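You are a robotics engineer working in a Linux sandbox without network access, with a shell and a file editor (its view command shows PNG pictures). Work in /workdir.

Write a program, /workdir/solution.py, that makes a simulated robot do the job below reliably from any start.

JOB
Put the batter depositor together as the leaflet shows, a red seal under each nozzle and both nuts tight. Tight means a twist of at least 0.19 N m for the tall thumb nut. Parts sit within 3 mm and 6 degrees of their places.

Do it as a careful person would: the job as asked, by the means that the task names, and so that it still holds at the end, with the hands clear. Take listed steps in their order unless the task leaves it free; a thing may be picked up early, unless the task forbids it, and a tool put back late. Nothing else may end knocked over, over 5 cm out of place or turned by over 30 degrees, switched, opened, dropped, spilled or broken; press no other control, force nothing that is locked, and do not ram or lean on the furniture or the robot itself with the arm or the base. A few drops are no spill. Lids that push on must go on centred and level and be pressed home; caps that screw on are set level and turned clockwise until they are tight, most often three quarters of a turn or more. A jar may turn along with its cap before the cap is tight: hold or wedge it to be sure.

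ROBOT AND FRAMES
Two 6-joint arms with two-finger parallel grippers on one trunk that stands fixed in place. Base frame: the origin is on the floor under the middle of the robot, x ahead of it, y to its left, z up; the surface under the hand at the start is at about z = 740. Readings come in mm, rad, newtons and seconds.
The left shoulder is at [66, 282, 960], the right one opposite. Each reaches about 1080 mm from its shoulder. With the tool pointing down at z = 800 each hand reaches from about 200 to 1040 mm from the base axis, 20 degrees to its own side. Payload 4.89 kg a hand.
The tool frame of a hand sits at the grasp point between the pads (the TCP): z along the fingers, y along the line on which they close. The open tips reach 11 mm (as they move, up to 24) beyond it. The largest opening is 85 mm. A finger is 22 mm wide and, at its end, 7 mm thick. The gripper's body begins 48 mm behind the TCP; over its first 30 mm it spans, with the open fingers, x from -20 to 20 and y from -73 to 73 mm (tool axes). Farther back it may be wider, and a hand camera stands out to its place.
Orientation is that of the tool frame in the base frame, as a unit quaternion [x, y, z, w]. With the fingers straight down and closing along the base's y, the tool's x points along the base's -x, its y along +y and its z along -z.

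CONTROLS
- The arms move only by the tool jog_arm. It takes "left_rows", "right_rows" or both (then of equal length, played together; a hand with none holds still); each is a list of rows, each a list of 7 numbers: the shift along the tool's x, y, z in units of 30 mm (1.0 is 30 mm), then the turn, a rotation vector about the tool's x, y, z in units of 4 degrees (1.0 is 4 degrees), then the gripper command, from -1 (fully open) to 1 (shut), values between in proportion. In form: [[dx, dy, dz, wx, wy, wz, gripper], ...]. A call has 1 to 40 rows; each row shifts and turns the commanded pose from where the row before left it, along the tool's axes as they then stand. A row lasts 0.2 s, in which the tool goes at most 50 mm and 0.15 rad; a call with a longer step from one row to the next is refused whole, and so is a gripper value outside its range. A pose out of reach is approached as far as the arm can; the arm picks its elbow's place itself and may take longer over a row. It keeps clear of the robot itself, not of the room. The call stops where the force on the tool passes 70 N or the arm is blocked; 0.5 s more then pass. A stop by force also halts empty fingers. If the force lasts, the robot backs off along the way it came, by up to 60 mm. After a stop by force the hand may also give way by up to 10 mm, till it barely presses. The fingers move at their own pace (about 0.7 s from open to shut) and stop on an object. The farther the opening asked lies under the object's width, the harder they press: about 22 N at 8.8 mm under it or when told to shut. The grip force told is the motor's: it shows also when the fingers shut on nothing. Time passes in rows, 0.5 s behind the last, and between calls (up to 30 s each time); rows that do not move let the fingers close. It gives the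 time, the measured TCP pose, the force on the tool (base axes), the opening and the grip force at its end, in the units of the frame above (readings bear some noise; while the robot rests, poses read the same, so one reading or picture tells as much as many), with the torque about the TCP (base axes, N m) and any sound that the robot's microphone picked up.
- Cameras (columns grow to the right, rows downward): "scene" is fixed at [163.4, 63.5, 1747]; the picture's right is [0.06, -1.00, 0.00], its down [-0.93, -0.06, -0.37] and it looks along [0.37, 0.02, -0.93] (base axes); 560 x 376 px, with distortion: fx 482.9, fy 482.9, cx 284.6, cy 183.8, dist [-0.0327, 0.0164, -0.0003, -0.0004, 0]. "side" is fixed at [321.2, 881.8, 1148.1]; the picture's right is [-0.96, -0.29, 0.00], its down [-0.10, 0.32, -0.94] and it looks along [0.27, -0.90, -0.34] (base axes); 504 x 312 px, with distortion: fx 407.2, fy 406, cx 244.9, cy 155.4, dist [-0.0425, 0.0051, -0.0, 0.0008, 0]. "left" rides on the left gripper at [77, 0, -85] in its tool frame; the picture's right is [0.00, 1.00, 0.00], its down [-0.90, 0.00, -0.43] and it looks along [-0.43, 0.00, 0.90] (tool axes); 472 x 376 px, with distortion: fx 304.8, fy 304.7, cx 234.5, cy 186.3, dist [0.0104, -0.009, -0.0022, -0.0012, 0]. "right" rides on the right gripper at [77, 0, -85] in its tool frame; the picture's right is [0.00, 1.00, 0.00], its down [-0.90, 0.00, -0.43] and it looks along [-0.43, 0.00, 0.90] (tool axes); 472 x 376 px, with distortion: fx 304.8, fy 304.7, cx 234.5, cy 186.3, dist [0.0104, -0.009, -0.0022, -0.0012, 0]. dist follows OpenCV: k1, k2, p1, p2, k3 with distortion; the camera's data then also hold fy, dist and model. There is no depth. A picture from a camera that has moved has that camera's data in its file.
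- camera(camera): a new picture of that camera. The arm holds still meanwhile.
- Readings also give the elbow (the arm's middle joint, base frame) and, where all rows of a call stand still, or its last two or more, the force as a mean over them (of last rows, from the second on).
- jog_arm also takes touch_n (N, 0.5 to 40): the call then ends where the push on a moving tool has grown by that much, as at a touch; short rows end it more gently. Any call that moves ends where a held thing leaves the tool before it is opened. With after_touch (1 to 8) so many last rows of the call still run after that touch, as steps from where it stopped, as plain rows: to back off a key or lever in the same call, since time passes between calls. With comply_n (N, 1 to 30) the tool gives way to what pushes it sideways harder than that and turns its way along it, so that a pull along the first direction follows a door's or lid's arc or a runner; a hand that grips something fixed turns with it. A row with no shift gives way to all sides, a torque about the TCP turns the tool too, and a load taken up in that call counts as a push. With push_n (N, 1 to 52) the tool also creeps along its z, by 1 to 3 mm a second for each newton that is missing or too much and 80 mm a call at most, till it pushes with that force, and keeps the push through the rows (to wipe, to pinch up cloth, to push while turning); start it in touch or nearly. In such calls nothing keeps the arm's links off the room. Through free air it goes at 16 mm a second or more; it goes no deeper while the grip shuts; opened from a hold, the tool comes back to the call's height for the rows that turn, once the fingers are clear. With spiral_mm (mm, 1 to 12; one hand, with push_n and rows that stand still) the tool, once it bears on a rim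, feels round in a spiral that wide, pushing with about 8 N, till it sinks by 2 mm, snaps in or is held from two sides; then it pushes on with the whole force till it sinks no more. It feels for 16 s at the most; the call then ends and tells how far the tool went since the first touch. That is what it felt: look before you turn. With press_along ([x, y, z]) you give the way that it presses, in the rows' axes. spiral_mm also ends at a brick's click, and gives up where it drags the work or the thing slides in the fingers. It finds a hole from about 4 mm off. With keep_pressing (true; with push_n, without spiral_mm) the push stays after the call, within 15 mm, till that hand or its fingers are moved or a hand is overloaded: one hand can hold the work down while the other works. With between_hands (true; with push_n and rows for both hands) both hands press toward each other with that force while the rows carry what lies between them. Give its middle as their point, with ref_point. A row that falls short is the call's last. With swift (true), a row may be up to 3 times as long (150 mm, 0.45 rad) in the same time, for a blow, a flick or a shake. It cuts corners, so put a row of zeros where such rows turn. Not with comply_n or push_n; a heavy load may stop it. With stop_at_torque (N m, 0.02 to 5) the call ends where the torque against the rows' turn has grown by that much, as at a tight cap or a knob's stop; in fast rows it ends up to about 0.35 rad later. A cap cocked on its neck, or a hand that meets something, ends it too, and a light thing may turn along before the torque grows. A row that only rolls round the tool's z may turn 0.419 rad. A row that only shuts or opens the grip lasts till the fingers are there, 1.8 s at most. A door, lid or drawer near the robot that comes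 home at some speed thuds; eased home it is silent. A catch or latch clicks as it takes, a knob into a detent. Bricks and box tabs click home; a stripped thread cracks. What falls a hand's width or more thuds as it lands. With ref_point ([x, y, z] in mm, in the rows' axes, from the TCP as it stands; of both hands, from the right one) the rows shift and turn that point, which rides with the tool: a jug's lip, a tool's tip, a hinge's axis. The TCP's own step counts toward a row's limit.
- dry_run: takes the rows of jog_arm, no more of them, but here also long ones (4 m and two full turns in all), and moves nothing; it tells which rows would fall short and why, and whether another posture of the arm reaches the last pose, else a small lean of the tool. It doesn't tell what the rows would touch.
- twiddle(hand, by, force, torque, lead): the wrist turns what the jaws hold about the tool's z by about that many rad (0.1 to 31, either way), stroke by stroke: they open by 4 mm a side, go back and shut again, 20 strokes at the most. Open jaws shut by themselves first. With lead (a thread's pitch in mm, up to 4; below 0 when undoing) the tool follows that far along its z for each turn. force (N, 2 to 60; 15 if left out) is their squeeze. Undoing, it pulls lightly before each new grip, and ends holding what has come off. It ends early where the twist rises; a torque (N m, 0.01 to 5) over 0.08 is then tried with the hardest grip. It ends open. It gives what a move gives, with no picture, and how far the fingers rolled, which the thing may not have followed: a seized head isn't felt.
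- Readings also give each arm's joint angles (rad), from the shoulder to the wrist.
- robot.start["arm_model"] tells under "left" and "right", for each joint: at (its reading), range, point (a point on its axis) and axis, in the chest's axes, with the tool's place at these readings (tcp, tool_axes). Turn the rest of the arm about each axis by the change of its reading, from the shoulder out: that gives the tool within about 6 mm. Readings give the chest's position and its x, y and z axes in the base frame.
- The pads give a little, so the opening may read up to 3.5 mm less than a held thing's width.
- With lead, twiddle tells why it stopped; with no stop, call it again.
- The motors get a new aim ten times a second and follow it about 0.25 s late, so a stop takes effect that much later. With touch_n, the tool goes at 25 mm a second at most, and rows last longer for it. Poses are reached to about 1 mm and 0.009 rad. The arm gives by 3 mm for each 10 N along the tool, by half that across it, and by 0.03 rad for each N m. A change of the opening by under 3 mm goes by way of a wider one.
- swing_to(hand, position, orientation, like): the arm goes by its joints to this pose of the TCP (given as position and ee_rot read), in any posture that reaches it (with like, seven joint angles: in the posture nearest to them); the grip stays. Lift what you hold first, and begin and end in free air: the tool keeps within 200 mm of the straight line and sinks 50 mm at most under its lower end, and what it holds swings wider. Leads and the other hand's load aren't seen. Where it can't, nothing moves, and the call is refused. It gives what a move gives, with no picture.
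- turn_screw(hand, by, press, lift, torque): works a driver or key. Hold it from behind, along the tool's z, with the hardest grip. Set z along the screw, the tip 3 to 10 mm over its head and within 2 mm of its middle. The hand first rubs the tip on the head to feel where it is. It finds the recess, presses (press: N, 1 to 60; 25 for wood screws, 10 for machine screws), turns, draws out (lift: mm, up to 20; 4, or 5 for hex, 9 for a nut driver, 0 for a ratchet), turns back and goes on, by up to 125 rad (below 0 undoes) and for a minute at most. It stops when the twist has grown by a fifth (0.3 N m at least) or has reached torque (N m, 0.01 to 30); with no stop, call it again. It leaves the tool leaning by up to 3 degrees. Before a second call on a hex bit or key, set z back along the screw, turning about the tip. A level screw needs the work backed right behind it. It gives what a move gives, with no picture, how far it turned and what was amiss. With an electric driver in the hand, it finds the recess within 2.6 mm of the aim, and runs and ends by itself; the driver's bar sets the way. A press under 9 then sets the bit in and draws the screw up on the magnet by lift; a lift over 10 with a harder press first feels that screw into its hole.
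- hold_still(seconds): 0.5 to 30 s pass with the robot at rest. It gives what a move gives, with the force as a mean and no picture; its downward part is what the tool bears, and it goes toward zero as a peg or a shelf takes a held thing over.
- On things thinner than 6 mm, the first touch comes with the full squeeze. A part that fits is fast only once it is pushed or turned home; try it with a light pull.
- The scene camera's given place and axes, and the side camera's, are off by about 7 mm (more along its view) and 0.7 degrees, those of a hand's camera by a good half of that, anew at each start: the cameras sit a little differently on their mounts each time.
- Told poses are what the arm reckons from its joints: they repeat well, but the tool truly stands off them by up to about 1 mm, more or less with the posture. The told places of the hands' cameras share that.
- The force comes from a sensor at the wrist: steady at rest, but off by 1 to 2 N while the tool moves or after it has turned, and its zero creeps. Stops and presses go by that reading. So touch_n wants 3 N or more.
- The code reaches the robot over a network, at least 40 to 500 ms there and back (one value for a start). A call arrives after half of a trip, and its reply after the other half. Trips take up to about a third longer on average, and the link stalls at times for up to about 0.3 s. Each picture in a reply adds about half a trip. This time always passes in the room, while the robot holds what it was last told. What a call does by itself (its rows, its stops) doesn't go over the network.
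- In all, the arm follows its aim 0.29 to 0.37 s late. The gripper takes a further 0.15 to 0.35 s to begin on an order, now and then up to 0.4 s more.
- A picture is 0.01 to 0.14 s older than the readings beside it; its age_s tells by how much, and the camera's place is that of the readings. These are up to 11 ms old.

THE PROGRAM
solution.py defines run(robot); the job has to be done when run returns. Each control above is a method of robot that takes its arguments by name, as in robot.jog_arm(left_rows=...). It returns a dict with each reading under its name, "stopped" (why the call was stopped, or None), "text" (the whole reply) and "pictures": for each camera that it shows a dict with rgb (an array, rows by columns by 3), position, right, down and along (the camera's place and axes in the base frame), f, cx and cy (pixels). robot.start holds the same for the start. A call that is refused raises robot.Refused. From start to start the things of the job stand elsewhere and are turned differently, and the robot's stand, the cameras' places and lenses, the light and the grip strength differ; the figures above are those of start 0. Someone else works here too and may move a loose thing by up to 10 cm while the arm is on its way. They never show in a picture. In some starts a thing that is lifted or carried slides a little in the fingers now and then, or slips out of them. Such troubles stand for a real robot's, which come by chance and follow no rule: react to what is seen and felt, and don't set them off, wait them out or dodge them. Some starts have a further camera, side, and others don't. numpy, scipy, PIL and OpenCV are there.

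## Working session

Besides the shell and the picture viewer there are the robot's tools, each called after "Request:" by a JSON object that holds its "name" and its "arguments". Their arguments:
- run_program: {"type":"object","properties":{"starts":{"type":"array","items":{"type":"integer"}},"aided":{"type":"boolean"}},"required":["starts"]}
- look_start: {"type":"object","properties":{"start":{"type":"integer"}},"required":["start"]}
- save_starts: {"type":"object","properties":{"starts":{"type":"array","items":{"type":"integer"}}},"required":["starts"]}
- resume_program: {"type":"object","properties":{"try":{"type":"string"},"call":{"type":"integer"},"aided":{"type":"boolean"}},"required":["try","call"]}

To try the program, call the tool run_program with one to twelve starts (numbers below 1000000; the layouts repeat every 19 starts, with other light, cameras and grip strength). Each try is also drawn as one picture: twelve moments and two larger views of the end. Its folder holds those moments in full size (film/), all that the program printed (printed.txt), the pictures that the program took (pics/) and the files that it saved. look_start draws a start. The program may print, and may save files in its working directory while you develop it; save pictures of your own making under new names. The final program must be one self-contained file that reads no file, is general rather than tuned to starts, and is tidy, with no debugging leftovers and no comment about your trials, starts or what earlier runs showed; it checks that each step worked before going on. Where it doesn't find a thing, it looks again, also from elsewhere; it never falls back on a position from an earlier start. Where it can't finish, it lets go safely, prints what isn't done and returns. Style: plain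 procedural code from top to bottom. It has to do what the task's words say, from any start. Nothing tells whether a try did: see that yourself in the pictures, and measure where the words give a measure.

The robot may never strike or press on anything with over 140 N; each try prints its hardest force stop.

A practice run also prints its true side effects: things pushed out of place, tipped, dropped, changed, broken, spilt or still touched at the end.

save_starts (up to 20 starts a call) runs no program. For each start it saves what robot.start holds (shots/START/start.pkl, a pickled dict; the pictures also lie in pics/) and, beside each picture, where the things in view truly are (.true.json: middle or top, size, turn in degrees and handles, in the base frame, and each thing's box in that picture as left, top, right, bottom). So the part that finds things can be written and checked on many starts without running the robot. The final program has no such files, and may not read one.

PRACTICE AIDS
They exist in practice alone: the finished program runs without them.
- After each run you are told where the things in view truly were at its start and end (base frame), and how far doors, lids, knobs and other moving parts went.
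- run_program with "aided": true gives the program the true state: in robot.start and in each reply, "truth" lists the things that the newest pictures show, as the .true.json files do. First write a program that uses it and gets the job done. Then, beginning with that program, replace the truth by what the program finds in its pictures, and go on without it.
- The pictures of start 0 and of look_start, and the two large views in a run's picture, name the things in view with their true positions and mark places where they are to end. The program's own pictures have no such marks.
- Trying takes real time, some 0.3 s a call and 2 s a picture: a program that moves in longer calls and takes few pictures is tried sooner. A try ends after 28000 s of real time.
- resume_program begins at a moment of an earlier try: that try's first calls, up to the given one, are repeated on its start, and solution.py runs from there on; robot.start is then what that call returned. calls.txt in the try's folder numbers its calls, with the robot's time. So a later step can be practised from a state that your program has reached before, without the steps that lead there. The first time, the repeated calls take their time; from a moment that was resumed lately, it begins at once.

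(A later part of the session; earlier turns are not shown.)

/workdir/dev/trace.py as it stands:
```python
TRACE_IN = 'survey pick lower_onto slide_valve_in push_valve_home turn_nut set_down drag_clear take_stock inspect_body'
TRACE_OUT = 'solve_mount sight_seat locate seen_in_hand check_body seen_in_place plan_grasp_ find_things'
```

```bash
cd /workdir; ls; wc -l src/*; ls runs | tail -30; cat dev/build.sh
```

```text
dev
pics
runs
shots
solution.py
src
src_v1
src_v2
src_v3
src_v4
start0
  234 src/10_shapes.py
  195 src/20_vision.py
  274 src/30_find.py
  310 src/40_motion.py
  524 src/50_task.py
 1537 total
020_start105
021_start64
022_start57
022_start58
022_start61
022_start62
022_start65
022_start66
023_start67
023_start68
023_start69
023_start70
023_start71
023_start72
023_start73
023_start74
024_start57
024_start75
024_start76
024_start77
024_start78
024_start79
024_start80
024_start81
025_start57
025_start75
025_start76
025_start79
025_start81
025_start82
#!/bin/bash
cd /workdir
cat src/[0-9]*.py > solution.py
if [ "$1" = dev ]; then cat $2 dev/trace.py dev/footer.py >> solution.py; fi
python3 -c "import solution"
```

```bash
cd /workdir; cat src/50_task.py
```

```text
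# ---------------------------------------------------------------- picking up and setting down

# How a part is gripped: its width there, the point of contact in its own frame, how far the
# finger tips pass that point, and the height in its frame below which they must not come.
GRIPS = {'valve': (14, (-30, 0, 6), 4.5, 1.2), 'pin': (16, (0, 0, 29), 9, 18.5), 'seal': (30, (0, 0, 5.5), 4, 1.2),
         'nozzle': (23.6, (0, 0, 13), 7.5, 5), 'plate': (38, (0, 0, 5.5), 4, 1.2), 'nut': (26, (0, 0, 23), 10, 6)}
TOPPLED_GRIPS = {**GRIPS, 'valve': (13, (-30, 0, 6), 3, -99), 'seal': (30, (0, 0, 4), 3, -99),
                 'nozzle': (32, (0, 0, 2), 5, -99)}
# How much wider than the part the fingers open: as a rule, and where room is short.
SPARES = (14.0, 7.0)
PITCHES = (-55, -45, -35, -20, 0, 8, 16, 24, 35)


def skew(in_hand):
    """The angle between the fingers and the part's way down onto its seat."""
    return 180 - tilt(in_hand)


def righting_pitch(in_hand):
    """The tool's pitch at which the held part stands upright."""
    return np.degrees(np.arctan2(-in_hand[0, 2], -in_hand[2, 2]))


def grasp_pose(kind, pose, rotation, grip):
    """The tool's pose that takes the part as deep and as centrally as the table and the part allow."""
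    width, contact, bite, shoulder = grip
    floor = apply(pose, SOLIDS[kind])[:, 2].min() + 1.2
    offsets = grid(X, 8, Z, bite - 1.5, 0.5)
    tips = apply(pose, contact) + (offsets + bite * Z) @ rotation.T
    corners = np.array([tips + side * rotation[:, 0] for side in (11, -11)])
    excess = np.maximum(floor - corners[..., 2], shoulder - apply(inverse(pose), corners)[..., 2]).max(axis=0)
    best = np.argmin(np.linalg.norm(offsets * [0.5, 0, 1], axis=1) + 100 * np.maximum(excess, 0))
    return frame(tips[best] - rotation[:, 2] * tip_reach(width), rotation)


def lying(kind, pose):
    return kind in PROFILES and 8 < tilt(pose) < 172


def on_body(pose):
    return pose[2, 3] > TABLE + BORE_FLOOR


def course(kind, pose):
    """The heading of a part's length."""
    return heading(pose[:3, 2]) if lying(kind, pose) else 0 if kind in PROFILES else heading(pose[:3, 0])


def approach(kind, pose, yaw, pitch):
    """The tool's rotation for a grip. It follows the slant of a plate."""
    return pose[:3, :3] @ pointing(yaw, pitch) if kind == 'plate' else pointing(course(kind, pose) + yaw, pitch)


def rough_grips(kind, pose, yaw):
    """Grips askew on a lying part, at its middle and to both sides. They serve only to bring it out into the open."""
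    aside, across = approach(kind, pose, yaw, 0).T[:2] @ pose[:3, :3]
    spread = (SOLIDS[kind] - RESTS[kind][0]) @ across
    middle = RESTS[kind][0] + across * (spread.min() + spread.max()) / 2
    return [(np.ptp(spread), tuple(middle + aside * offset), 5, -99) for offset in (0, 8, -8)]


def ways_to_take(kind, pose):
    """Grips, turns from the part's course and pitches, each with a cost for how ill it then sits in the hand."""
    ways, grip = [], (GRIPS if tilt(pose) < 45 else TOPPLED_GRIPS)[kind]
    for yaw, pitch in itertools.product(range(-180, 180, 15 if kind in PROFILES else 180), PITCHES):
        if lying(kind, pose) and yaw % 180:
            ways += [(rough, yaw, pitch, 535 + abs(pitch) - 3 * abs(yaw % 90 - 45) + 100 * min(rank, 1))
                     for rank, rough in enumerate(rough_grips(kind, pose, yaw))]
        elif tilt(pose) > 8 and kind in PROFILES:
            needed = righting_pitch(frame(rotation=approach(kind, pose, yaw, pitch).T) @ pose)
            ways.append((grip, yaw, pitch, abs(needed) + 2 * abs(needed - np.clip(needed, PITCHES[0], PITCHES[-1]))))
        else:
            ways.append((grip, yaw, pitch, 1.5 * abs(pitch) + 400 * (abs(pitch) > 25)))
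    return ways


def plan_grasp(thing, seat):
    """The cost, hand, grip, turn, pitch and opening of the best way to take this thing to the seat."""
    kind, pose, points = thing['kind'], thing['pose'], obstacles(but=thing)
    above_seat = frame(apply(state['body'] @ seat, 90 * Z), pointing(0))
    options = []
    for hand, (grip, yaw, pitch, cost) in itertools.product(HANDS, ways_to_take(kind, pose)):
        grasp = grasp_pose(kind, pose, approach(kind, pose, yaw, pitch), grip)
        path = [grasp, grasp @ frame(-45 * Z), shifted(grasp, 50 * Z)]
        if not all(reachable(hand, stop) for stop in path):
            continue
        cost += (0 if reachable(hand, above_seat) and (kind, hand) != ('valve', 'left') else 100)
        cost += 80 * sum(distance(grasp, other) < 10 and angle_between(grasp, other) < 20 for other in state['blocked'])
        cost += abs(wrapped(course(kind, pose) + yaw + 60 * SIDE[hand])) / 20
        cost -= SIDE[hand] * np.clip(pose[1, 3] - state['body'][1, 3], -150, 150) / 15
        straddled = grip[0] if on_body(pose) or kind == 'plate' and tilt(pose) > 8 else 0
        for spare in SPARES:
            gap = min(clearance(hand, stop, grip[0] + spare, points, None, straddled) for stop in path[:3 if pitch else 1])
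            if gap > 0:
                options.append((cost + 3 * max(15 - gap, 0) + 40 * max(4 - gap, 0) + 5 * (SPARES[0] - spare),
                                hand, grip, yaw, pitch, grip[0] + spare))
            if gap > 4:
                break
    return min(options, default=(np.inf,))


def squared_up(kind, in_hand, contact):
    """The part's pose in the tool's frame once the pads have centred it and turned it parallel to them."""
    axis, centre = in_hand[:3, 2], apply(in_hand, contact)
    across = axis if abs(axis[1]) > 0.7 else unit(Y - axis * axis[1]) if kind in PROFILES else in_hand[:3, 1]
    swing = Rotation.from_rotvec(np.cross(across * np.sign(across[1]), Y)).as_matrix()
    return frame(centre * [1, 0, 1], swing) @ frame(-centre) @ in_hand


def drag_clear(robot, thing):
    """Draws the plate by a hole, or the valve by its handle, away from what leaves the fingers no room."""
    kind, pose, points = thing['kind'], thing['pose'], obstacles(but=thing)
    away = max((turn(Z, course(kind, pose)) @ Y * side for side in (1, -1)),
               key=lambda way: np.linalg.norm((points - pose[:3, 3] - 60 * way)[:, :2], axis=1).min())
    if kind == 'plate':
        wide, leans = 0, [(heading(-away), 20), (heading(away), -20)]
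        tips = [apply(pose, [x, 0, 7]) - 5 * away for x in PORTS[1:3]]
    else:
        wide, leans = 34, [(course(kind, pose) + yaw, 0) for yaw in (0, 180)]
        tips = [apply(pose, [-142, 0, 14]) + 5 * Z]
    options = []
    for hand, tip, lean in itertools.product(HANDS, tips, leans):
        hold = frame(tip, pointing(*lean)) @ frame(-tip_reach(wide) * Z)
        path = [shifted(hold, 40 * Z), hold, shifted(hold, 60 * away)]
        if all(reachable(hand, stop) for stop in path):
            options.append((sum(clearance(hand, stop, wide, points) for stop in path) - abs(wrapped(lean[0])) / 50, hand, path))
    if not options:
        raise RuntimeError(f'no hand reaches the {kind}')
    _, hand, (above, hold, clear) = max(options, key=lambda option: option[0])
    make_way(robot, hand)
    state['asked'][hand] = wide
    travel(robot, hand, above)
    feel(robot, hand, hold, 4)
    set_fingers(robot, hand, 0)
    feel(robot, hand, shifted(clear, Z * (tool(hand) - hold)[2, 3]), 15, 5)
    set_fingers(robot, hand, wide)
    move(robot, hand, shifted(tool(hand), 50 * Z - 3 * away))
    state['unsure'] = True


def pick(robot, kind, seat):
    """Takes what is astray on the body, else the handiest part of this kind, else what is in that one's way."""
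    wanted = ([thing for thing in state['things'] if on_body(thing['pose'])]
              or [thing for thing in state['things'] if thing['kind'] == kind])
    if not wanted:
        raise RuntimeError(f'no loose {kind} is in sight')
    plan, thing = min(((plan_grasp(thing, seat), thing) for thing in wanted), key=lambda item: item[0][0])
    if plan[0] > 300 and thing['kind'] not in PROFILES and not on_body(thing['pose']):
        drag_clear(robot, thing)
        return
    neighbours = sorted((other for other in state['things'] if other['kind'] in SEATS),
                        key=lambda other: distance(other['pose'], thing['pose']))
    for other in neighbours:
        if distance(other['pose'], thing['pose']) < 60 and (plan := plan_grasp(other, seat))[0] < np.inf:
            take(robot, other, plan)
            return
    state['missed'].append(thing['pose'])
    raise RuntimeError(f'no hand can get at the {thing["kind"]}')


def take(robot, thing, plan):
    kind, pose = thing['kind'], thing['pose']
    _, hand, grip, yaw, pitch, wide = plan
    make_way(robot, hand)
    state['asked'][hand] = wide
    travel(robot, hand, grasp_pose(kind, pose, approach(kind, pose, yaw, pitch), grip) @ frame(-45 * Z))
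    upright = tilt(pose) < 8 and not on_body(pose)
    pose, score = locate(look(robot, hand), kind if upright else 'toppled ' + kind, pose)
    if score < (0.58 if upright else LEAST[kind][1]):
        state['missed'].append(thing['pose'])
        raise RuntimeError(f'the {kind} is not where it was')
    grasp = grasp_pose(kind, pose, approach(kind, pose, yaw, pitch), grip)
    move(robot, hand, grasp @ frame(-36 * Z))
    if feel(robot, hand, grasp, 6, 4):
        state['blocked'].append(grasp)
        move(robot, hand, grasp @ frame(-45 * Z))
        raise RuntimeError(f'the fingers met something beside the {kind}')
    set_fingers(robot, hand, 0)
    rough = lying(kind, pose) and yaw % 180 != 0
    width = max(opening(hand), 8) if rough else grip[0]
    if not width - 5 < opening(hand) < width + 2:
        state['missed'].append(thing['pose'])
        set_fingers(robot, hand, wide)
        move(robot, hand, grasp @ frame(-45 * Z))
        raise RuntimeError(f'the fingers missed the {kind}')
    in_hand = squared_up(kind, inverse(tool(hand)) @ pose, grip[1])
    state['held'] = {'hand': hand, 'kind': kind, 'pose': in_hand, 'taken': in_hand, 'width': width,
                     'tries': SEAT_TRIES if rough else 0}
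    state['things'] = [other for other in state['things'] if other is not thing]
    if not on_body(pose):
        slant_away(robot, hand)


def slant_away(robot, hand):
    """Lifts the held part on a slant if something overhangs it."""
    start, points = tool(hand), obstacles()
    ways = 70 * Z + np.vstack([np.zeros(3), 20 * spokes(8)])
    gaps = [min(clearance(hand, shifted(start, share * way), opening(hand), points, load_of(hand))
                for share in np.linspace(0.2, 1.2, 6)) for way in ways]
    if gaps[0] < min(5, max(gaps) - 2):
        move(robot, hand, shifted(start, ways[np.argmax(gaps)]))


def let_go(robot):
    hand = state['held']['hand']
    set_fingers(robot, hand, state['held']['width'] + 12)
    state['held'] = None
    move(robot, hand, tool(hand) @ frame(-50 * Z))


def set_down(robot):
    """Puts the held part on a free spot of the table, as upright as the hand can turn it."""
    held, points = state['held'], obstacles()
    hand, kind = held['hand'], held['kind']

    def awry(lean):
        part = frame(rotation=pointing(0, *lean)) @ held['pose']
        return tilt(part) + 0.3 * abs(lean[0]) + (0 if kind in PROFILES else 300 * abs(part[2, 0]))

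    lean = min(itertools.product(range(PITCHES[0], PITCHES[-1] + 1), (0, 48, -48) if kind == 'valve' else (0,)), key=awry)
    ends = np.vstack([load_of(hand), *([[11 * side, 0, tip_reach(held['width'])], [0, 85 * side, -42]] for side in (1, -1))])
    middle = np.array([state['leaflet'][0, 3] - 270, state['leaflet'][1, 3], TABLE])
    options = []
    for spot, yaw in itertools.product(middle + grid(X, 160, Y, 320, 32), range(-135, 180, 45)):
        rotation = pointing(yaw, *lean)
        pose = frame(spot - (ends @ rotation[2]).min() * Z, rotation)
        if all(reachable(hand, stop) for stop in (pose, shifted(pose, 60 * Z), pose @ frame(-50 * Z))):
            gap = min(clearance(hand, pose, held['width'] + 12, points, load_of(hand)),
                      clearance(hand, pose @ frame(-50 * Z), held['width'] + 12, points))
            room = np.linalg.norm(points - spot, axis=1).min()
            options.append((10 * max(25 - gap, 0) + max(110 - room, 0) + np.hypot(spot[1] / 8, (spot - middle)[0] / 4)
                            + abs(wrapped(yaw + 90 * SIDE[hand])) / 10, pose))
    pose = min(options, key=lambda option: option[0])[1]
    travel(robot, hand, shifted(pose, 25 * Z))
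    feel(robot, hand, shifted(pose, -10 * Z), 4)
    let_go(robot)
    state['unsure'] = True


# ---------------------------------------------------------------- fitting the parts

# For each kind of part, in the leaflet's order: where along the body, how high, and how long its way in is.
SEATS = {'valve': ((0.0,), BORE_FLOOR, BODY_END + VALVE_TIP), 'pin': ((PIN_HOLE,), PIN_SEAT, 18),
         'seal': (PORTS, DECK, 16), 'nozzle': (PORTS[::-1], NOZZLE_SEAT, 8), 'plate': ((0.0,), PLATE_SEAT, 34),
         'nut': (STUDS, THREAD_START, 8)}
# After so many tries with one grip, the part is set down and taken anew.
SEAT_TRIES = 2


def seat_of(kind, x):
    return frame([x, 0, SEATS[kind][1]])


def plan_seat(seat):
    """The seat, turned about the upright so that the hand has room and its camera looks along the body."""
    held, points = state['held'], obstacles()
    hand, options = held['hand'], []
    across = heading(inverse(held['pose'])[:3, 1])
    for spin in {'valve': (0,), 'plate': (0, 180)}.get(held['kind'], np.arange(0, 360, 45) - across):
        spun = seat @ frame(rotation=turn(Z, spin))
        pose = state['body'] @ spun @ inverse(held['pose'])
        if held['kind'] == 'valve' or reachable(hand, pose) and reachable(hand, shifted(pose, 60 * Z)):
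            gap = clearance(hand, shifted(pose, 8 * Z), held['width'] + 12, points, between_fingers=held['width'])
            options.append((100 * max(3 - gap, 0) + 1000 * (gap <= 0) + 300 * abs(np.cos(np.radians(across + spin)))
                            + abs(wrapped(across + spin + 90 * SIDE[hand])), spun))
    if not options:
        raise RuntimeError(f'the {hand} hand does not reach the seat')
    return min(options, key=lambda option: option[0])[1]


def sight_seat(robot, seat, offset):
    """Holds the part near its seat and looks at both. Returns the tool's pose that has it seated.

    A second try follows a look at the body from all sides, so it goes ahead even if the hand hides the body.
    """
    held = state['held']
    hand = held['hand']
    travel(robot, hand, state['body'] @ shifted(seat, offset) @ inverse(held['pose']))
    view = look(robot, hand)
    held['pose'] = seen_in_hand(view)
    view = mask_out(view, apply(view['tool'], load_of(hand)))
    if held['kind'] == 'pin':
        expected = state['body'] @ frame([PIN_HOLE, 0, BORE_FLOOR + 12])
        hole, score = locate(view, 'pin hole', expected)
        if score > 0.75:
            return shifted(state['body'] @ seat, hole[:3, 3] - expected[:3, 3]) @ inverse(held['pose'])
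    if check_body([view]) or held['tries'] > 1:
        return state['body'] @ seat @ inverse(held['pose'])
    raise RuntimeError(f'the seat of the {held["kind"]} is not where it was')


def lower_onto(robot, seat):
    """Lowers the held part onto its seat, feeling for the way in if it meets a rim."""
    hand, kind = state['held']['hand'], state['held']['kind']
    depth = SEATS[kind][2]
    goal = sight_seat(robot, seat, {'plate': (0, 50, 65), 'nut': (-seat[0, 3], 0, 60)}.get(kind, (0, 0, depth + 42)))
    move(robot, hand, shifted(goal, Z * max(depth + 20, 45)), shifted(goal, Z * (depth + 8)))
    touched = feel(robot, hand, shifted(goal, -9 * Z), 5)
    for reach in (1.0, 1.6, 0.8, 1.3) if kind == 'plate' else (1.0, 1.6):
        if not touched or tool(hand)[2, 3] < goal[2, 3] + (1.0 if kind == 'plate' else 2.5):
            break
        here = tool(hand)
        down = (-here[2, :3]).tolist()
        if kind == 'plate':
            centre = here @ state['held']['pose']
            sways = [frame(rotation=turn(Z, 1.2 * reach * side)) for side in (1, -1)]
            sways += [frame(1.5 * reach * way) for way in spokes(4)]
            poses = [pose for sway in sways for pose in [centre @ sway @ inverse(centre) @ here] * 3 + [here]]
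            jog(robot, hand, poses + [here], push_n=4, press_along=down)
        else:
            jog(robot, hand, [here] * 3, push_n=8, spiral_mm=3.5 * reach, press_along=down)
    short = tool(hand)[2, 3] - goal[2, 3]
    if not touched or short > 4:
        move(robot, hand, shifted(tool(hand), Z * (depth + 20 - short)))
        raise RuntimeError(f'the {kind} does not go onto its seat')
    let_go(robot)


def slide_valve_in(robot, seat):
    """Finds the bore with the valve's tip and slides the valve in until the fingers near the body."""
    hand, depth = state['held']['hand'], SEATS['valve'][2]
    goal = sight_seat(robot, seat, (-60, 50, 80))
    way, aside = state['body'][:3, :2].T
    entry = shifted(goal, -way * depth)
    move(robot, hand, shifted(entry, -15 * way + 80 * Z), shifted(entry, -15 * way))
    for left, up in ((0, 0), (0, 3), (0, -3), (3, 0), (-3, 0), (0, 6), (0, -6)):
        aim = shifted(entry, left * aside + up * Z)
        move(robot, hand, shifted(aim, -8 * way))
        if not feel(robot, hand, shifted(aim, 15 * way), 4):
            break
    else:
        move(robot, hand, shifted(entry, -20 * way))
        raise RuntimeError('the valve does not enter the bore')
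    feel(robot, hand, shifted(aim, 155 * way), 7, 5)
    if (tool(hand) - entry)[:3, 3] @ way < 70:
        feel(robot, hand, shifted(aim, -20 * way), 15, 5)
        raise RuntimeError('the valve binds in the bore')
    let_go(robot)


def push_valve_home(robot):
    """Pushes a valve that sticks out of the bore home with the finger tips, if there is one."""
    hand, body = 'right', state['body']
    way, rotation = body[:3, 0], pointing(heading(body[:3, 0]))
    make_way(robot, hand)
    state['asked'][hand] = 85
    travel(robot, hand, within_reach(hand, aimed_at(apply(body, [-260, 0, DECK]), rotation, 290)))
    middle = shifted(body @ seat_of('valve', 0), -120 * way)
    valve, score = best_match([look(robot, hand)], 'handle', [middle], grid(way, 122, body[:3, 1], 4, 1))
    if score < 0.6:
        return
    out = -apply(inverse(body), valve[:3, 3])[0]
    home = frame(apply(body, [-154 - 11, 0, BORE_FLOOR + 2 + tip_reach(0)]), rotation)
    state['asked'][hand] = 4
    move(robot, hand, shifted(home, -way * (out + 18) + 70 * Z), shifted(home, -way * (out + 18)))
    if not feel(robot, hand, shifted(home, -6 * way), 8, 5):
        feel(robot, hand, shifted(home, 2 * way), 4)
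    state['asked'][hand] = 60
    move(robot, hand, shifted(tool(hand), -8 * way), shifted(tool(hand), -8 * way + 90 * Z))


def confirm(robot, hand, kind, seat):
    """Looks whether the part sits on its seat: from where the hand is and, in doubt, from three more sides."""
    if not seen_in_place([look(robot, hand)], kind, seat) and not seen_in_place(inspect_body(robot), kind, seat):
        raise RuntimeError(f'the {kind} is not seen on its seat')


def fit(robot, kind, x):
    """One try at getting a part of this kind onto its seat. It may only get as far as righting one."""
    seat = seat_of(kind, x)
    if state['held'] is None:
        pick(robot, kind, seat)
    held = state['held']
    if held is None:
        return
    hand = held['hand']
    held['tries'] += 1
    awkward = (kind, hand) == ('valve', 'left') or skew(held['pose']) > (58 if kind == 'pin' else 32)
    if held['kind'] != kind or held['tries'] > SEAT_TRIES or awkward:
        set_down(robot)
        return
    if kind == 'valve':
        slide_valve_in(robot, seat)
        push_valve_home(robot)
    else:
        lower_onto(robot, plan_seat(seat))
    confirm(robot, hand, kind, seat)
    state['fitted'][kind, x] = seat
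    if kind == 'pin':
        push_valve_home(robot)


# ---------------------------------------------------------------- tightening

# The twist to tighten with (N m), and the one that has to do if the fingers slip before that.
TWISTS = (0.27, 0.21)
LEAD = 1.0


def turn_nut(robot, x, down_to):
    """Screws the nut down to this height, or until it has twice withstood the twist. Returns whether it has."""
    seat = state['fitted']['nut', x]
    hand = 'left' if (state['body'] @ seat)[1, 3] > 0 else 'right'
    rotation = pointing(heading(state['body'][:3, 0]) - 90 - 90 * SIDE[hand])
    make_way(robot, hand)
    state['asked'][hand] = 60
    travel(robot, hand, shifted(grasp_pose('nut', state['body'] @ seat, rotation, GRIPS['nut']), 45 * Z))
    confirm(robot, hand, 'nut', seat)
    grasp = grasp_pose('nut', state['body'] @ seat, rotation, GRIPS['nut'])
    make_way(robot, hand)
    set_fingers(robot, hand, GRIPS['nut'][0] + SPARES[0])
    travel(robot, hand, shifted(grasp, 30 * Z))
    if feel(robot, hand, grasp, 6, 4):
        raise RuntimeError('the fingers met something beside the nut')
    height, holds = seat[2, 3], 0
    while height > down_to + 0.1 and holds < 2:
        twist, limit = (TWISTS[0], max(down_to, NUT_SEAT - 1.2)) if height > NUT_SEAT - 1 else (TWISTS[1], down_to)
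        reply = note(robot.twiddle(hand=hand, by=min((height - limit) * 2 * np.pi / LEAD, 31), torque=twist, lead=LEAD))
        rolled, resisted = reply['fingers rolled'], 'rose to the torque' in reply['text']
        holds = 0 if not resisted else holds + 1 if rolled < 0.6 else 1
        height -= max(rolled, 0 if resisted else 1) * LEAD / (2 * np.pi)
        seat[2, 3] = max(height, NUT_SEAT)
    move(robot, hand, shifted(tool(hand), 50 * Z))
    return holds == 2


def run_nut_down(robot, x):
    """Brings the nut just short of the plate, so that tightening the other one cannot tip the plate."""
    turn_nut(robot, x, NUT_SEAT + 0.5)
    state['done'].add(('run down', x))


def tighten_nut(robot, x):
    if not turn_nut(robot, x, NUT_SEAT - 3):
        raise RuntimeError('a nut does not get tight')
    state['done'].add(('tight', x))


# ---------------------------------------------------------------- the job

STEPS = [(kind, x) for kind in SEATS for x in SEATS[kind][0]]
STEPS += [('run down', STUDS[1]), ('tight', STUDS[0]), ('tight', STUDS[1])]
TRIES = 26


def review_seats(views, kind):
    """Finds out which seats of the work in hand are filled."""
    for part in ('nozzle', 'plate') if kind == 'plate' else (kind if kind in SEATS else 'nut',):
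        for x in SEATS[part][0]:
            seat = state['fitted'].get((part, x), seat_of(part, x))
            if seen_in_place(views, part, seat):
                state['fitted'][part, x] = seat
            elif seen_near_seat(views, part, seat) is None:
                state['fitted'].pop((part, x), None)


def take_stock(robot, kind):
    """At the start and after a trouble: finds out what is held and where everything is."""
    note(robot.hold_still(seconds=1.0))
    held = state['held']
    if held is not None and opening(held['hand']) < 3:
        print(f'The {held["kind"]} has slipped out of the fingers.')
        state['held'] = None
    elif held is not None and opening(held['hand']) < held['width'] - 6:
        held.update(width=opening(held['hand']), tries=SEAT_TRIES)
    if state['held'] is not None:
        inspect_body(robot)
    elif state['leaflet'] is None:
        state['things'] = find_things(survey(robot), [])
    else:
        views = survey(robot)
        if kind == 'valve':
            push_valve_home(robot)
        close_views = inspect_body(robot)
        review_seats(close_views, kind)
        state['things'] = find_things(views, close_views)
    state['unsure'] = False


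def steps_left():
    return [step for step in STEPS if step not in state['fitted'] and step not in state['done']]


def finish(robot):
    """Lets go of what is still held, takes a last look at finished work, and takes the hands away."""
    if state['held'] is not None:
        set_down(robot)
    if not steps_left():
        views = inspect_body(robot)
        for (kind, x), seat in state['fitted'].items():
            if kind != 'seal' and not seen_in_place(views, kind, seat):
                print(f'The last look does not confirm the {kind} at {x:+.0f} mm.')
    for hand in HANDS:
        park(robot, hand)


def run(robot):
    state.update(readings=dict(robot.start), mount={hand: np.eye(4) for hand in HANDS}, calibrated={},
                 wood={hand: [] for hand in HANDS}, asked={hand: 85 for hand in HANDS}, held=None, body=None,
                 leaflet=None, things=[], missed=[], blocked=[], fitted={}, done=set(), surveys=0, unsure=True)
    tries = dict.fromkeys(STEPS, 0)
    while steps_left() and tries[steps_left()[0]] < TRIES:
        kind, x = steps_left()[0]
        tries[kind, x] += 1
        try:
            if state['unsure']:
                take_stock(robot, kind)
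            elif kind == 'run down':
                run_nut_down(robot, x)
            elif kind == 'tight':
                tighten_nut(robot, x)
            else:
                fit(robot, kind, x)
        except (RuntimeError, robot.Refused) as trouble:
            print(f'Trouble: {trouble}.')
            state['unsure'] = True
    try:
        finish(robot)
    except (RuntimeError, robot.Refused) as trouble:
        print(f'Trouble while finishing: {trouble}.')
    undone = ', '.join(f'{kind} at {x:+.0f} mm' for kind, x in steps_left())
    print(f'Not done: {undone}.' if undone else 'The depositor is put together and both nuts are tight.')
```

```bash
cd /workdir; cat src/10_shapes.py src/20_vision.py
```

```text
"""Puts the batter depositor together: valve, stop pin, seals, nozzles, clamp plate, nuts.

Lengths are in mm and angles in degrees. A pose is a 4 x 4 matrix in the base frame. A part's
own frame lies in the middle of its underside, with z up and x along its length.
"""
import functools
import itertools

import cv2
import numpy as np
from scipy.optimize import least_squares
from scipy.spatial.transform import Rotation

X, Y, Z = np.eye(3)
HANDS = ('left', 'right')
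SIDE = {'left': 1, 'right': -1}
TABLE = 740.0
SHOULDER = np.array([60.0, 420.0, 960.0])
LENS = np.array([77.0, 0.0, -85.0])
GAZE = np.array([-0.431, 0.0, 0.902])
# A finger as boxes: half width, inner and outer face from the pad, back and front end from the tip.
FINGER = ((11, 0, 7.5, 38, 0), (8, 1, 14, 38, 13), (14, 4, 32, 56, 36))

PORTS = (-63.0, -21.0, 21.0, 63.0)
STUDS = (-110.0, 110.0)
BODY_END, BORE_FLOOR, DECK, SPIGOT_TOP, STUD_TOP = 124.0, 50.0, 72.0, 88.0, 106.0
NOZZLE_SEAT, PLATE_SEAT, NUT_SEAT, THREAD_START = 80.0, 84.0, 92.0, 98.0
PIN_HOLE, VALVE_TIP, PIN_SEAT = 137.0, 152.0, 44.0
LEAFLET_LEAN = 55.0
# How far this job's part of the table reaches to each side of the leaflet's middle.
AREA = 540.0

# Outer profiles of the round parts, as (radius, height) from the foot upward.
PROFILES = {
    'seal': [(15, 0), (15, 8)],
    'pin': [(3, 0), (3, 18), (8, 18), (8, 33), (6, 35)],
    'nozzle': [(16, 0), (16, 3.5), (11.8, 3.5), (11.8, 16), (5, 38)],
    'nut': [(7.6, 0), (7.6, 18), (12.9, 18), (12.9, 27), (12, 28)],
}

# A tone is a weighting of red, green and blue (the table's colour being 1, 1, 1) that rises
# toward the inside of an edge, and the level that its logarithm must pass there. An edge of the
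# tone ANY may rise or fall.
HOLE, DARK, BLACK, RED, YELLOW, BLUE, GREY, ON_BLUE, ANY = range(9)
TONE_WEIGHTS = np.array([[-.4, -.35, -.25], [-.7, -.3, 0], [0, -.4, -.6], [1, -1, 0], [0, 1, -1],
                         [-1, 0, 1], [-1, 0, 1], [1, 0, -.5], [.3, .35, .35]], np.float32)
TONE_LEVELS = np.array([-9, 0.7, 0.2, 0.5, 0.7, 1.8, 0.2, -9, -9], np.float32)

# What is known during a run: readings, camera corrections, the parts' poses, the progress.
state = {}


# ---------------------------------------------------------------- geometry

def turn(axis, angle):
    return Rotation.from_rotvec(np.radians(angle) * np.asarray(axis, float)).as_matrix()


def frame(position=(0, 0, 0), rotation=np.eye(3)):
    pose = np.eye(4)
    pose[:3, :3], pose[:3, 3] = rotation, position
    return pose


def inverse(pose):
    return np.linalg.inv(pose)


def apply(pose, points):
    return np.asarray(points, float) @ pose[:3, :3].T + pose[:3, 3]


def shifted(pose, shift):
    return frame(pose[:3, 3] + shift, pose[:3, :3])


def turned(pose, pivot, rotation):
    return frame(pivot, rotation) @ frame(-pivot) @ pose


def unit(vectors):
    return vectors / np.maximum(np.linalg.norm(vectors, axis=-1, keepdims=True), 1e-9)


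def heading(vector):
    return np.degrees(np.arctan2(vector[1], vector[0]))


def wrapped(angle):
    return (angle + 180) % 360 - 180


def distance(a, b):
    return np.linalg.norm(a[:3, 3] - b[:3, 3])


def angle_between(a, b):
    return np.degrees(Rotation.from_matrix(a[:3, :3].T @ b[:3, :3]).magnitude())


def tilt(pose):
    return np.degrees(np.arccos(np.clip(pose[2, 2], -1, 1)))


def grid(a, reach_a, b, reach_b, step):
    """Shifts along the directions a and b."""
    along_a, along_b = np.meshgrid(*(step * np.arange(-(reach // step), reach // step + 1)
                                     for reach in (reach_a, reach_b)))
    return np.outer(along_a, a) + np.outer(along_b, b)


# ---------------------------------------------------------------- edge models of the parts
# A model has a row for each edge point: place, direction, two normals, tone, and sort of edge.
# A BORDER shows with its face (normals: the face's, and the way out of it). The others lie between
# two faces and show where the SILHOUETTE is, or where the SHEEN of the ceiling on bright steel ends.
BORDER, SILHOUETTE, SHEEN = range(3)


def edge_rows(points, along, first, second, tone, sort):
    columns = np.broadcast_arrays(np.asarray(points, float), along, first, second)
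    return np.hstack([*columns, np.tile([tone, sort], (len(points), 1))])


def spokes(count, phase=0.0):
    angles = (np.arange(count) + phase) * 2 * np.pi / count
    return np.outer(np.cos(angles), X) + np.outer(np.sin(angles), Y)


def circle(x, z, radius, tone, outward=1, facing=1, count=24):
    out = spokes(count)
    return edge_rows(out * radius + [x, 0, z], np.cross(Z, out), Z * facing, out * outward, tone, BORDER)


def rims(corners, tone):
    return np.vstack([circle(0, z, radius, tone, facing=facing) for radius, z in corners for facing in (1, -1)])


def line(start, end, first, second, tone, count, sort=BORDER):
    start, end = np.array(start, float), np.array(end, float)
    points = start + np.outer((np.arange(count) + 0.5) / count, end - start)
    return edge_rows(points, unit(end - start), first, second, tone, sort)


def rectangle(x0, x1, half_width, z, tone, count, end_count):
    return np.vstack(
        [line((x0, s * half_width, z), (x1, s * half_width, z), Z, s * Y, tone, count) for s in (1, -1)]
        + [line((x, -half_width, z), (x, half_width, z), Z, s * X, tone, end_count)
           for x, s in ((x0, -1), (x1, 1))])


def cuboid(centre, half, tone):
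    rows = []
    for k, s, t in itertools.product(range(3), (1, -1), (1, -1)):
        along, first, second = np.roll(np.eye(3), k, axis=0) * [[1], [s], [t]]
        middle, count = centre + (first + second) * half, max(int(along @ half / 5), 5)
        rows.append(line(middle - along * half, middle + along * half, first, second, tone, count, SILHOUETTE))
    return np.vstack(rows)


def lathe(profile, tone, count=36, sort=SILHOUETTE):
    corners = np.array([(0, profile[0][1]), *profile, (0, profile[-1][1])], float)
    steps = np.diff(corners, axis=0)
    out = spokes(count)

    def normals(k, phase=0.0):
        return unit(spokes(count, phase) * steps[k, 1] - Z * steps[k, 0])

    rows = []
    for k in range(1, len(steps)):
        ring = out * corners[k, 0] + Z * corners[k, 1]
        if steps[k - 1, 0] * steps[k, 1] > steps[k - 1, 1] * steps[k, 0]:
            rows.append(edge_rows(ring, np.cross(Z, out), normals(k - 1), normals(k), tone, sort))
        side = out * steps[k, 0] + Z * steps[k, 1]
        for height in np.arange(1, steps[k, 1], 2.0):
            rows.append(edge_rows(ring + side * height / steps[k, 1], unit(side),
                                  normals(k, -0.5), normals(k, 0.5), tone, sort))
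    return np.vstack(rows)


HANDLE = cuboid(np.array([-139, 0, 14]), np.array([15, 13, 14]), DARK)
MODELS = {
    'seal': np.vstack([circle(0, z, radius, RED, outward, facing, 36)
                       for z, facing in ((8, 1), (0, -1)) for radius, outward in ((15, 1), (9.3, -1))]),
    'pin': lathe(PROFILES['pin'][2:], YELLOW),
    'nozzle': np.vstack([circle(0, 3, 16, GREY, count=40), circle(0, 3, 11.8, GREY, -1),
                         circle(0, 38, 4.3, HOLE)]),
    'nut': np.vstack([lathe(PROFILES['nut'], DARK), rims([(3, 0), (3, 28)], HOLE)]),
    'valve': np.vstack([circle(x, 12, 4.2, HOLE, count=16) for x in PORTS]
                       + [circle(PIN_HOLE, 12, 3.3, HOLE, count=16), rectangle(-110, 146, 7.1, 12, GREY, 32, 0), HANDLE]),
    'plate': np.vstack([circle(x, 8, 12.5, BLUE, -1) for x in PORTS]
                       + [circle(x, 8, 4, BLUE, -1, count=12) for x in STUDS]
                       + [rectangle(-124, 124, 19, 8, BLUE, 40, 6)]),
    'casting': np.vstack([rectangle(-BODY_END, BODY_END, 21.5, DECK, GREY, 8, 8), rectangle(-132, 132, 58, 3, GREY, 8, 16)]),
    'handle': HANDLE,
    'block': np.vstack([circle(0, 22, 3.5, HOLE, count=16),
                        cuboid(np.array([0, 0, 11]), np.array([25, 25, 11]), GREY)]),
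    'leaflet': np.vstack([line((0, -210, 0), (0, 210, 0), Z, -X, GREY, 40)]
                         + [line((0, s * 210, 0), (150, s * 210, 0), Z, s * Y, GREY, 20) for s in (1, -1)]),
    'spigot': circle(0, 0, 6, HOLE, count=32),
    'nozzle tip': circle(0, 38, 4.3, HOLE),
    'pin hole': np.vstack([circle(0, 0, 3.3, HOLE), rectangle(-8, 11, 7.1, 0, GREY, 6, 0)]),
}

# Models for a part that is in the hand or toppled: they hold from any side and in any light.
MODELS.update({
    'loose seal': np.vstack([lathe(PROFILES['seal'], RED), rims([(15, 8), (9.3, 8), (15, 0), (9.3, 0)], ANY)]),
    'loose pin': np.vstack([MODELS['pin'], lathe([(3, 0), (3, 15)], ANY, 12), rims(PROFILES['pin'][2:], ANY)]),
    'loose nozzle': np.vstack([lathe(PROFILES['nozzle'], ANY), rims([(16, 0), (10.5, 0), (5.2, 38)], ANY),
                               rims([(4.2, 38)], HOLE)]),
    'loose nut': np.vstack([lathe(PROFILES['nut'], BLACK), rims([(3, 0), (3, 28)], HOLE), rims([(12, 28)], ANY)]),
    'loose valve': MODELS['valve'],
    'loose plate': np.where(np.arange(14) == 12, ANY, MODELS['plate']),
})
FLANKS = np.array([row for row in lathe(PROFILES['nozzle'], GREY, 72, SHEEN) if abs(row[5]) > 0.5])
MODELS.update({'toppled ' + kind: MODELS['loose ' + kind] for kind in ('seal', 'pin', 'nut')})
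MODELS.update({
    'toppled nozzle': np.vstack([FLANKS, FLANKS, lathe(PROFILES['nozzle'], ANY), rims([(9.6, 0), (4.2, 38)], HOLE)]),
    'toppled plate': np.vstack([circle(x, 8, 12.5, BLUE, -1) for x in PORTS]
                               + [cuboid(np.array([0, 0, 4]), np.array([124, 19, 4]), BLUE)]),
    'toppled valve': np.vstack([HANDLE, HANDLE, HANDLE, cuboid(np.array([14, 0, 6]), np.array([138, 7, 6]), ANY)]),
})


def mouth(x):
    """Height and radius of the hole seen at a port: the spigot's, or that of the nozzle which covers it."""
    return (NOZZLE_SEAT + 38, 4.3) if ('nozzle', x) in state['fitted'] else (SPIGOT_TOP, 6)


def model_of(kind):
    if kind == 'mouths':
        return np.vstack([circle(x, *mouth(x), HOLE) for x in PORTS])
    if kind == 'body':
        return np.vstack([model_of('mouths'), MODELS['casting']])
    return MODELS[kind]


# ---------------------------------------------------------------- pictures

def tip_reach(width):
    """How far the finger tips reach beyond the grasp point at this opening."""
    return np.sqrt(57.15 ** 2 - (width / 2 - 5.9) ** 2) - 33.0


def camera_pose(view):
    return view['told'] @ state['mount'][view['hand']]


def project(view, points):
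    local = apply(inverse(camera_pose(view)), points)
    depth = np.maximum(local[..., 2], 1.0)
    x, y = np.clip(local[..., 0] / depth, -1.6, 1.6), np.clip(local[..., 1] / depth, -1.6, 1.6)
    k1, k2, p1, p2, k3 = view['dist']
    r2 = x * x + y * y
    radial = 1 + r2 * (k1 + r2 * (k2 + r2 * k3))
    bent = np.stack([x * radial + 2 * p1 * x * y + p2 * (r2 + 2 * x * x),
                     y * radial + p1 * (r2 + 2 * y * y) + 2 * p2 * x * y], axis=-1)
    return bent * view['focal'] + view['centre']


def sample(image, pixels):
    spots = pixels.reshape(-1, pixels.shape[-2], 2).astype(np.float32)
    return cv2.remap(image, spots, None, cv2.INTER_LINEAR).reshape(pixels.shape[:-1] + image.shape[2:])


def mask_out(view, points):
    """The view without what lies behind the hull of these points."""
    hull = cv2.convexHull(np.round(project(view, points)).astype(np.int32))
    return {**view, 'free': cv2.fillConvexPoly(view['free'].copy(), hull, 0)}


def make_view(hand, picture, tool_pose, width):
    """A picture in linear light, relative to the table's colour, with the fingers masked."""
    axes = Rotation.from_matrix(np.array([picture[k] for k in ('right', 'down', 'along')]).T)
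    view = {'hand': hand, 'tool': tool_pose, 'told': frame(picture['position'], axes.as_matrix()),
            'focal': np.array([picture['f'], picture.get('fy', picture['f'])]),
            'centre': np.array([picture['cx'], picture['cy']]), 'dist': picture.get('dist', np.zeros(5))}
    light = cv2.GaussianBlur((picture['rgb'].astype(np.float32) / 255) ** 2.2, (0, 0), 0.7)
    view['free'] = np.pad(np.ones_like(light[3:-3, 3:-3, 0]), 3)
    tip, margin = tip_reach(width), 0.7 if hand in state['calibrated'] else 5.0
    for side, (half, inner, outer, back, front) in itertools.product((1, -1), FINGER):
        box = itertools.product((-half - margin, half + margin),
                                (side * (width / 2 + inner - margin), side * (width / 2 + outer + margin)),
                                (tip - back, tip - front + margin))
        view = mask_out(view, apply(tool_pose, list(box)))
    free, (red, green, blue) = view['free'] > 0, np.moveaxis(light, 2, 0)
    wood = free & (red > 1.05 * green) & (red < 2.2 * green) & (green > 1.1 * blue) & (red > 1.45 * blue)
    if wood.mean() > 0.3 or not state['wood'][hand]:
        state['wood'][hand].append(np.median(light[wood if wood.mean() > 0.1 else free], axis=0))
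    light /= np.median(state['wood'][hand], axis=0)
    view.update(light=light, log=np.log(light + 0.03), hue=np.log(light + 0.008),
                level=cv2.GaussianBlur(light.mean(axis=2), (0, 0), 1.5) + 0.1,
                slope_x=cv2.Sobel(light, -1, 1, 0, scale=1 / 8), slope_y=cv2.Sobel(light, -1, 0, 1, scale=1 / 8))
    return view


# ---------------------------------------------------------------- matching models to pictures

def outline(view, kind, pose):
    """The edge points of a part that show from this camera: places, outward normals, tones."""
    model, profile = model_of(kind), PROFILES.get(kind.split()[-1])
    eye = apply(inverse(pose), camera_pose(view)[:3, 3])
    sight = unit(eye - model[:, :3])
    faces = np.array([model[:, 6:9], model[:, 9:12]])
    facing = np.sum(sight * faces, axis=2)
    mirrored_rise = (2 * facing[..., None] * faces - sight) @ pose[2, :3]
    first, second = np.where(model[:, 13] == SHEEN, np.minimum(facing, mirrored_rise), facing)
    shown = np.where(model[:, 13] == BORDER, first > 0.2, first * second < 0)
    model, sight = model[shown], sight[shown]
    normals = unit(np.cross(model[:, 3:6], sight))
    normals *= np.sign(np.sum(normals * (model[:, 9:12] + model[:, 6:9] * (model[:, 13:] != BORDER)), axis=1))[:, None]
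    if profile:
        radii, heights = np.array(profile, float).T
        steps, outermost = np.arange(-30.5, 31), model[:, 13:] == SILHOUETTE
        rays = (model[:, :3] + 0.5 * normals * outermost)[:, None] + sight[:, None] * steps[:, None]
        inside = np.hypot(rays[..., 0], rays[..., 1]) < np.interp(rays[..., 2], heights, radii, 0, 0) - 0.1
        clear = ~np.any(inside & ((steps > 0) | outermost), axis=1)
        model, normals = model[clear], normals[clear]
    return apply(pose, model[:, :3]), normals @ pose[:3, :3].T, model[:, 12].astype(int)


def agreement(views, kind, pose, shifts=np.zeros((1, 3)), least=0.7):
    """How well the pictures show the part at each shift from this pose, from 0 to 1.

    Where less than the share `least` of its edges is in sight, the rest counts against it.
    """
    total, seen, full = np.zeros(len(shifts)), np.zeros(len(shifts)), 1
    for view in views:
        points, normals, tones = outline(view, kind, pose)
        if not len(points):
            continue
        weights = TONE_WEIGHTS[tones]
        across = unit((normals @ camera_pose(view)[:3, :3])[:, :2])
        pixels = project(view, points + shifts[:, None])
        dx, dy = (np.sum(sample(view[k], pixels) * weights, axis=-1) for k in ('slope_x', 'slope_y'))
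        floor = 0.03 * sample(view['level'], pixels) + 1e-6
        fall, power = -(dx * across[:, 0] + dy * across[:, 1]), dx * dx + dy * dy
        edge = np.where(tones == ANY, 2 * fall * fall - power, fall * np.abs(fall)) / (power + floor * floor)
        inner = np.sum(sample(view['hue'], pixels - 1.5 * across) * weights, axis=-1)
        free = sample(view['free'], pixels) > 0.99
        total += np.sum(free * edge * np.clip(0.5 + 3 * (inner - TONE_LEVELS[tones]), 0, 1), axis=1)
        seen += free.sum(axis=1)
        full = max(full, len(points))
    return total / np.maximum(seen, least * full)


def best_match(views, kind, poses, shifts, least=0.7):
    scores = np.array([agreement(views, kind, pose, shifts, least) for pose in poses])
    which, where = np.unravel_index(scores.argmax(), scores.shape)
    return shifted(poses[which], shifts[where]), scores.max()


def best_matches(views, kind, poses, shifts):
    """Each of the poses at its best shift, the best first."""
    matches = [best_match(views, kind, [pose], shifts) for pose in poses]
    return [pose for pose, _ in sorted(matches, key=lambda match: -match[1])]


def edge_offsets(view, points, across, tones, reach):
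    """For each edge point, how many pixels outward the edge is seen, and how distinctly."""
    steps = np.arange(-reach - 0.75, reach + 1, 0.5)
    pixels = project(view, points)[:, None] + across[:, None] * steps[:, None]
    slope = (sample(view['slope_x'], pixels) * across[:, :1, None]
             + sample(view['slope_y'], pixels) * across[:, 1:, None])
    fall = -np.sum(slope * TONE_WEIGHTS[tones][:, None], axis=-1)
    fall[tones == ANY] = np.abs(fall[tones == ANY])
    rows = np.arange(len(points))
    peak = 2 + np.argmax((fall * np.exp(-0.5 * (steps / reach) ** 2))[:, 2:-2], axis=1)
    before, top, after = (fall[rows, peak + k] for k in (-2, 0, 2))
    offsets = steps[peak] + np.clip(0.5 * (after - before) / np.maximum(2 * top - before - after, 1e-6), -1, 1)
    strength = np.clip(top / (0.06 * sample(view['level'], pixels)[rows, peak] + 1e-6), 0, 1)
    return offsets, strength * (top >= np.maximum(before, after)) * (sample(view['free'], pixels).min(axis=1) > 0.99)


def refine(views, kind, pose, freedom, axes=np.eye(3), pivot=None, reaches=(4, 3, 2, 2, 2)):
    """Draws the model onto the edges seen.

    `freedom` tells how far the part may have moved along, and turned about, the given axes.
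    """
    pivot = pose[:3, 3] if pivot is None else pivot
    spread = np.concatenate([freedom[:3], np.radians(freedom[3:]), np.full(len(TONE_LEVELS), 0.3)])
    change, moved = np.zeros(len(spread)), pose
    for reach in reaches:
        rows, offsets, strengths = [], [], []
        for view in views:
            points, normals, tones = outline(view, kind, moved)
            if not len(points):
                continue
            camera = camera_pose(view)
            across = (normals @ camera[:3, :3])[:, :2]
            depth = np.maximum(apply(inverse(camera), points)[:, 2], 1.0)
            gain = normals * (view['focal'][0] / depth / np.linalg.norm(across, axis=1))[:, None]
            rows.append(np.hstack([gain @ axes, np.cross(points - pivot, gain) @ axes,
                                   np.eye(len(TONE_LEVELS))[tones]]) * spread)
            offset, strength = edge_offsets(view, points, unit(across), tones, reach)
            offsets.append(offset)
            strengths.append(strength)
        if not rows:
            break
        rows, strengths = np.vstack(rows), np.concatenate(strengths)
        wanted = np.concatenate(offsets) + rows[:, :6] @ change[:6]
        for scale in (reach, reach / 2, reach / 4):
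            weighted = rows.T * strengths / (1 + ((wanted - rows @ change) / scale) ** 2)
            change = np.linalg.solve(weighted @ rows + np.eye(len(spread)), weighted @ wanted)
        shift, spin = (change * spread)[:6].reshape(2, 3) @ axes.T
        moved = shifted(turned(pose, pivot, Rotation.from_rotvec(spin).as_matrix()), shift)
    return moved


def in_sight(views, point):
    return [view for view in views if sample(view['free'], project(view, [point]))[0] > 0.99]


def nearest_views(views, point):
    return sorted(in_sight(views, point), key=lambda view: np.linalg.norm(view['told'][:3, 3] - point))


def blobs(view, tone, height, radius, threshold):
    """Places at this height above the table where a patch of the tone stands out, the clearest first."""
    step, half = 2.0, 200
    eye = camera_pose(view)
    middle = eye[:3, 3] + eye[:3, 2] * (TABLE + height - eye[2, 3]) / min(eye[2, 2], -0.5)
    middle[2] = TABLE + height
    places = (middle + grid(X, half * step, Y, half * step, step)).reshape(2 * half + 1, -1, 3)
    pixels = project(view, places)
    shade = sample(view['log'] @ TONE_WEIGHTS[tone], pixels)
    inner, outer = (cv2.GaussianBlur(shade, (0, 0), k * radius / step) for k in (0.55, 1.2))
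    contrast = (inner - outer) * (sample(view['free'], pixels) > 0.99) * (inner > TONE_LEVELS[tone] - 0.3)
    peaks = (contrast > threshold) & (contrast == cv2.dilate(contrast, np.ones((11, 11))))
    return places[peaks][np.argsort(-contrast[peaks])][:40]
```

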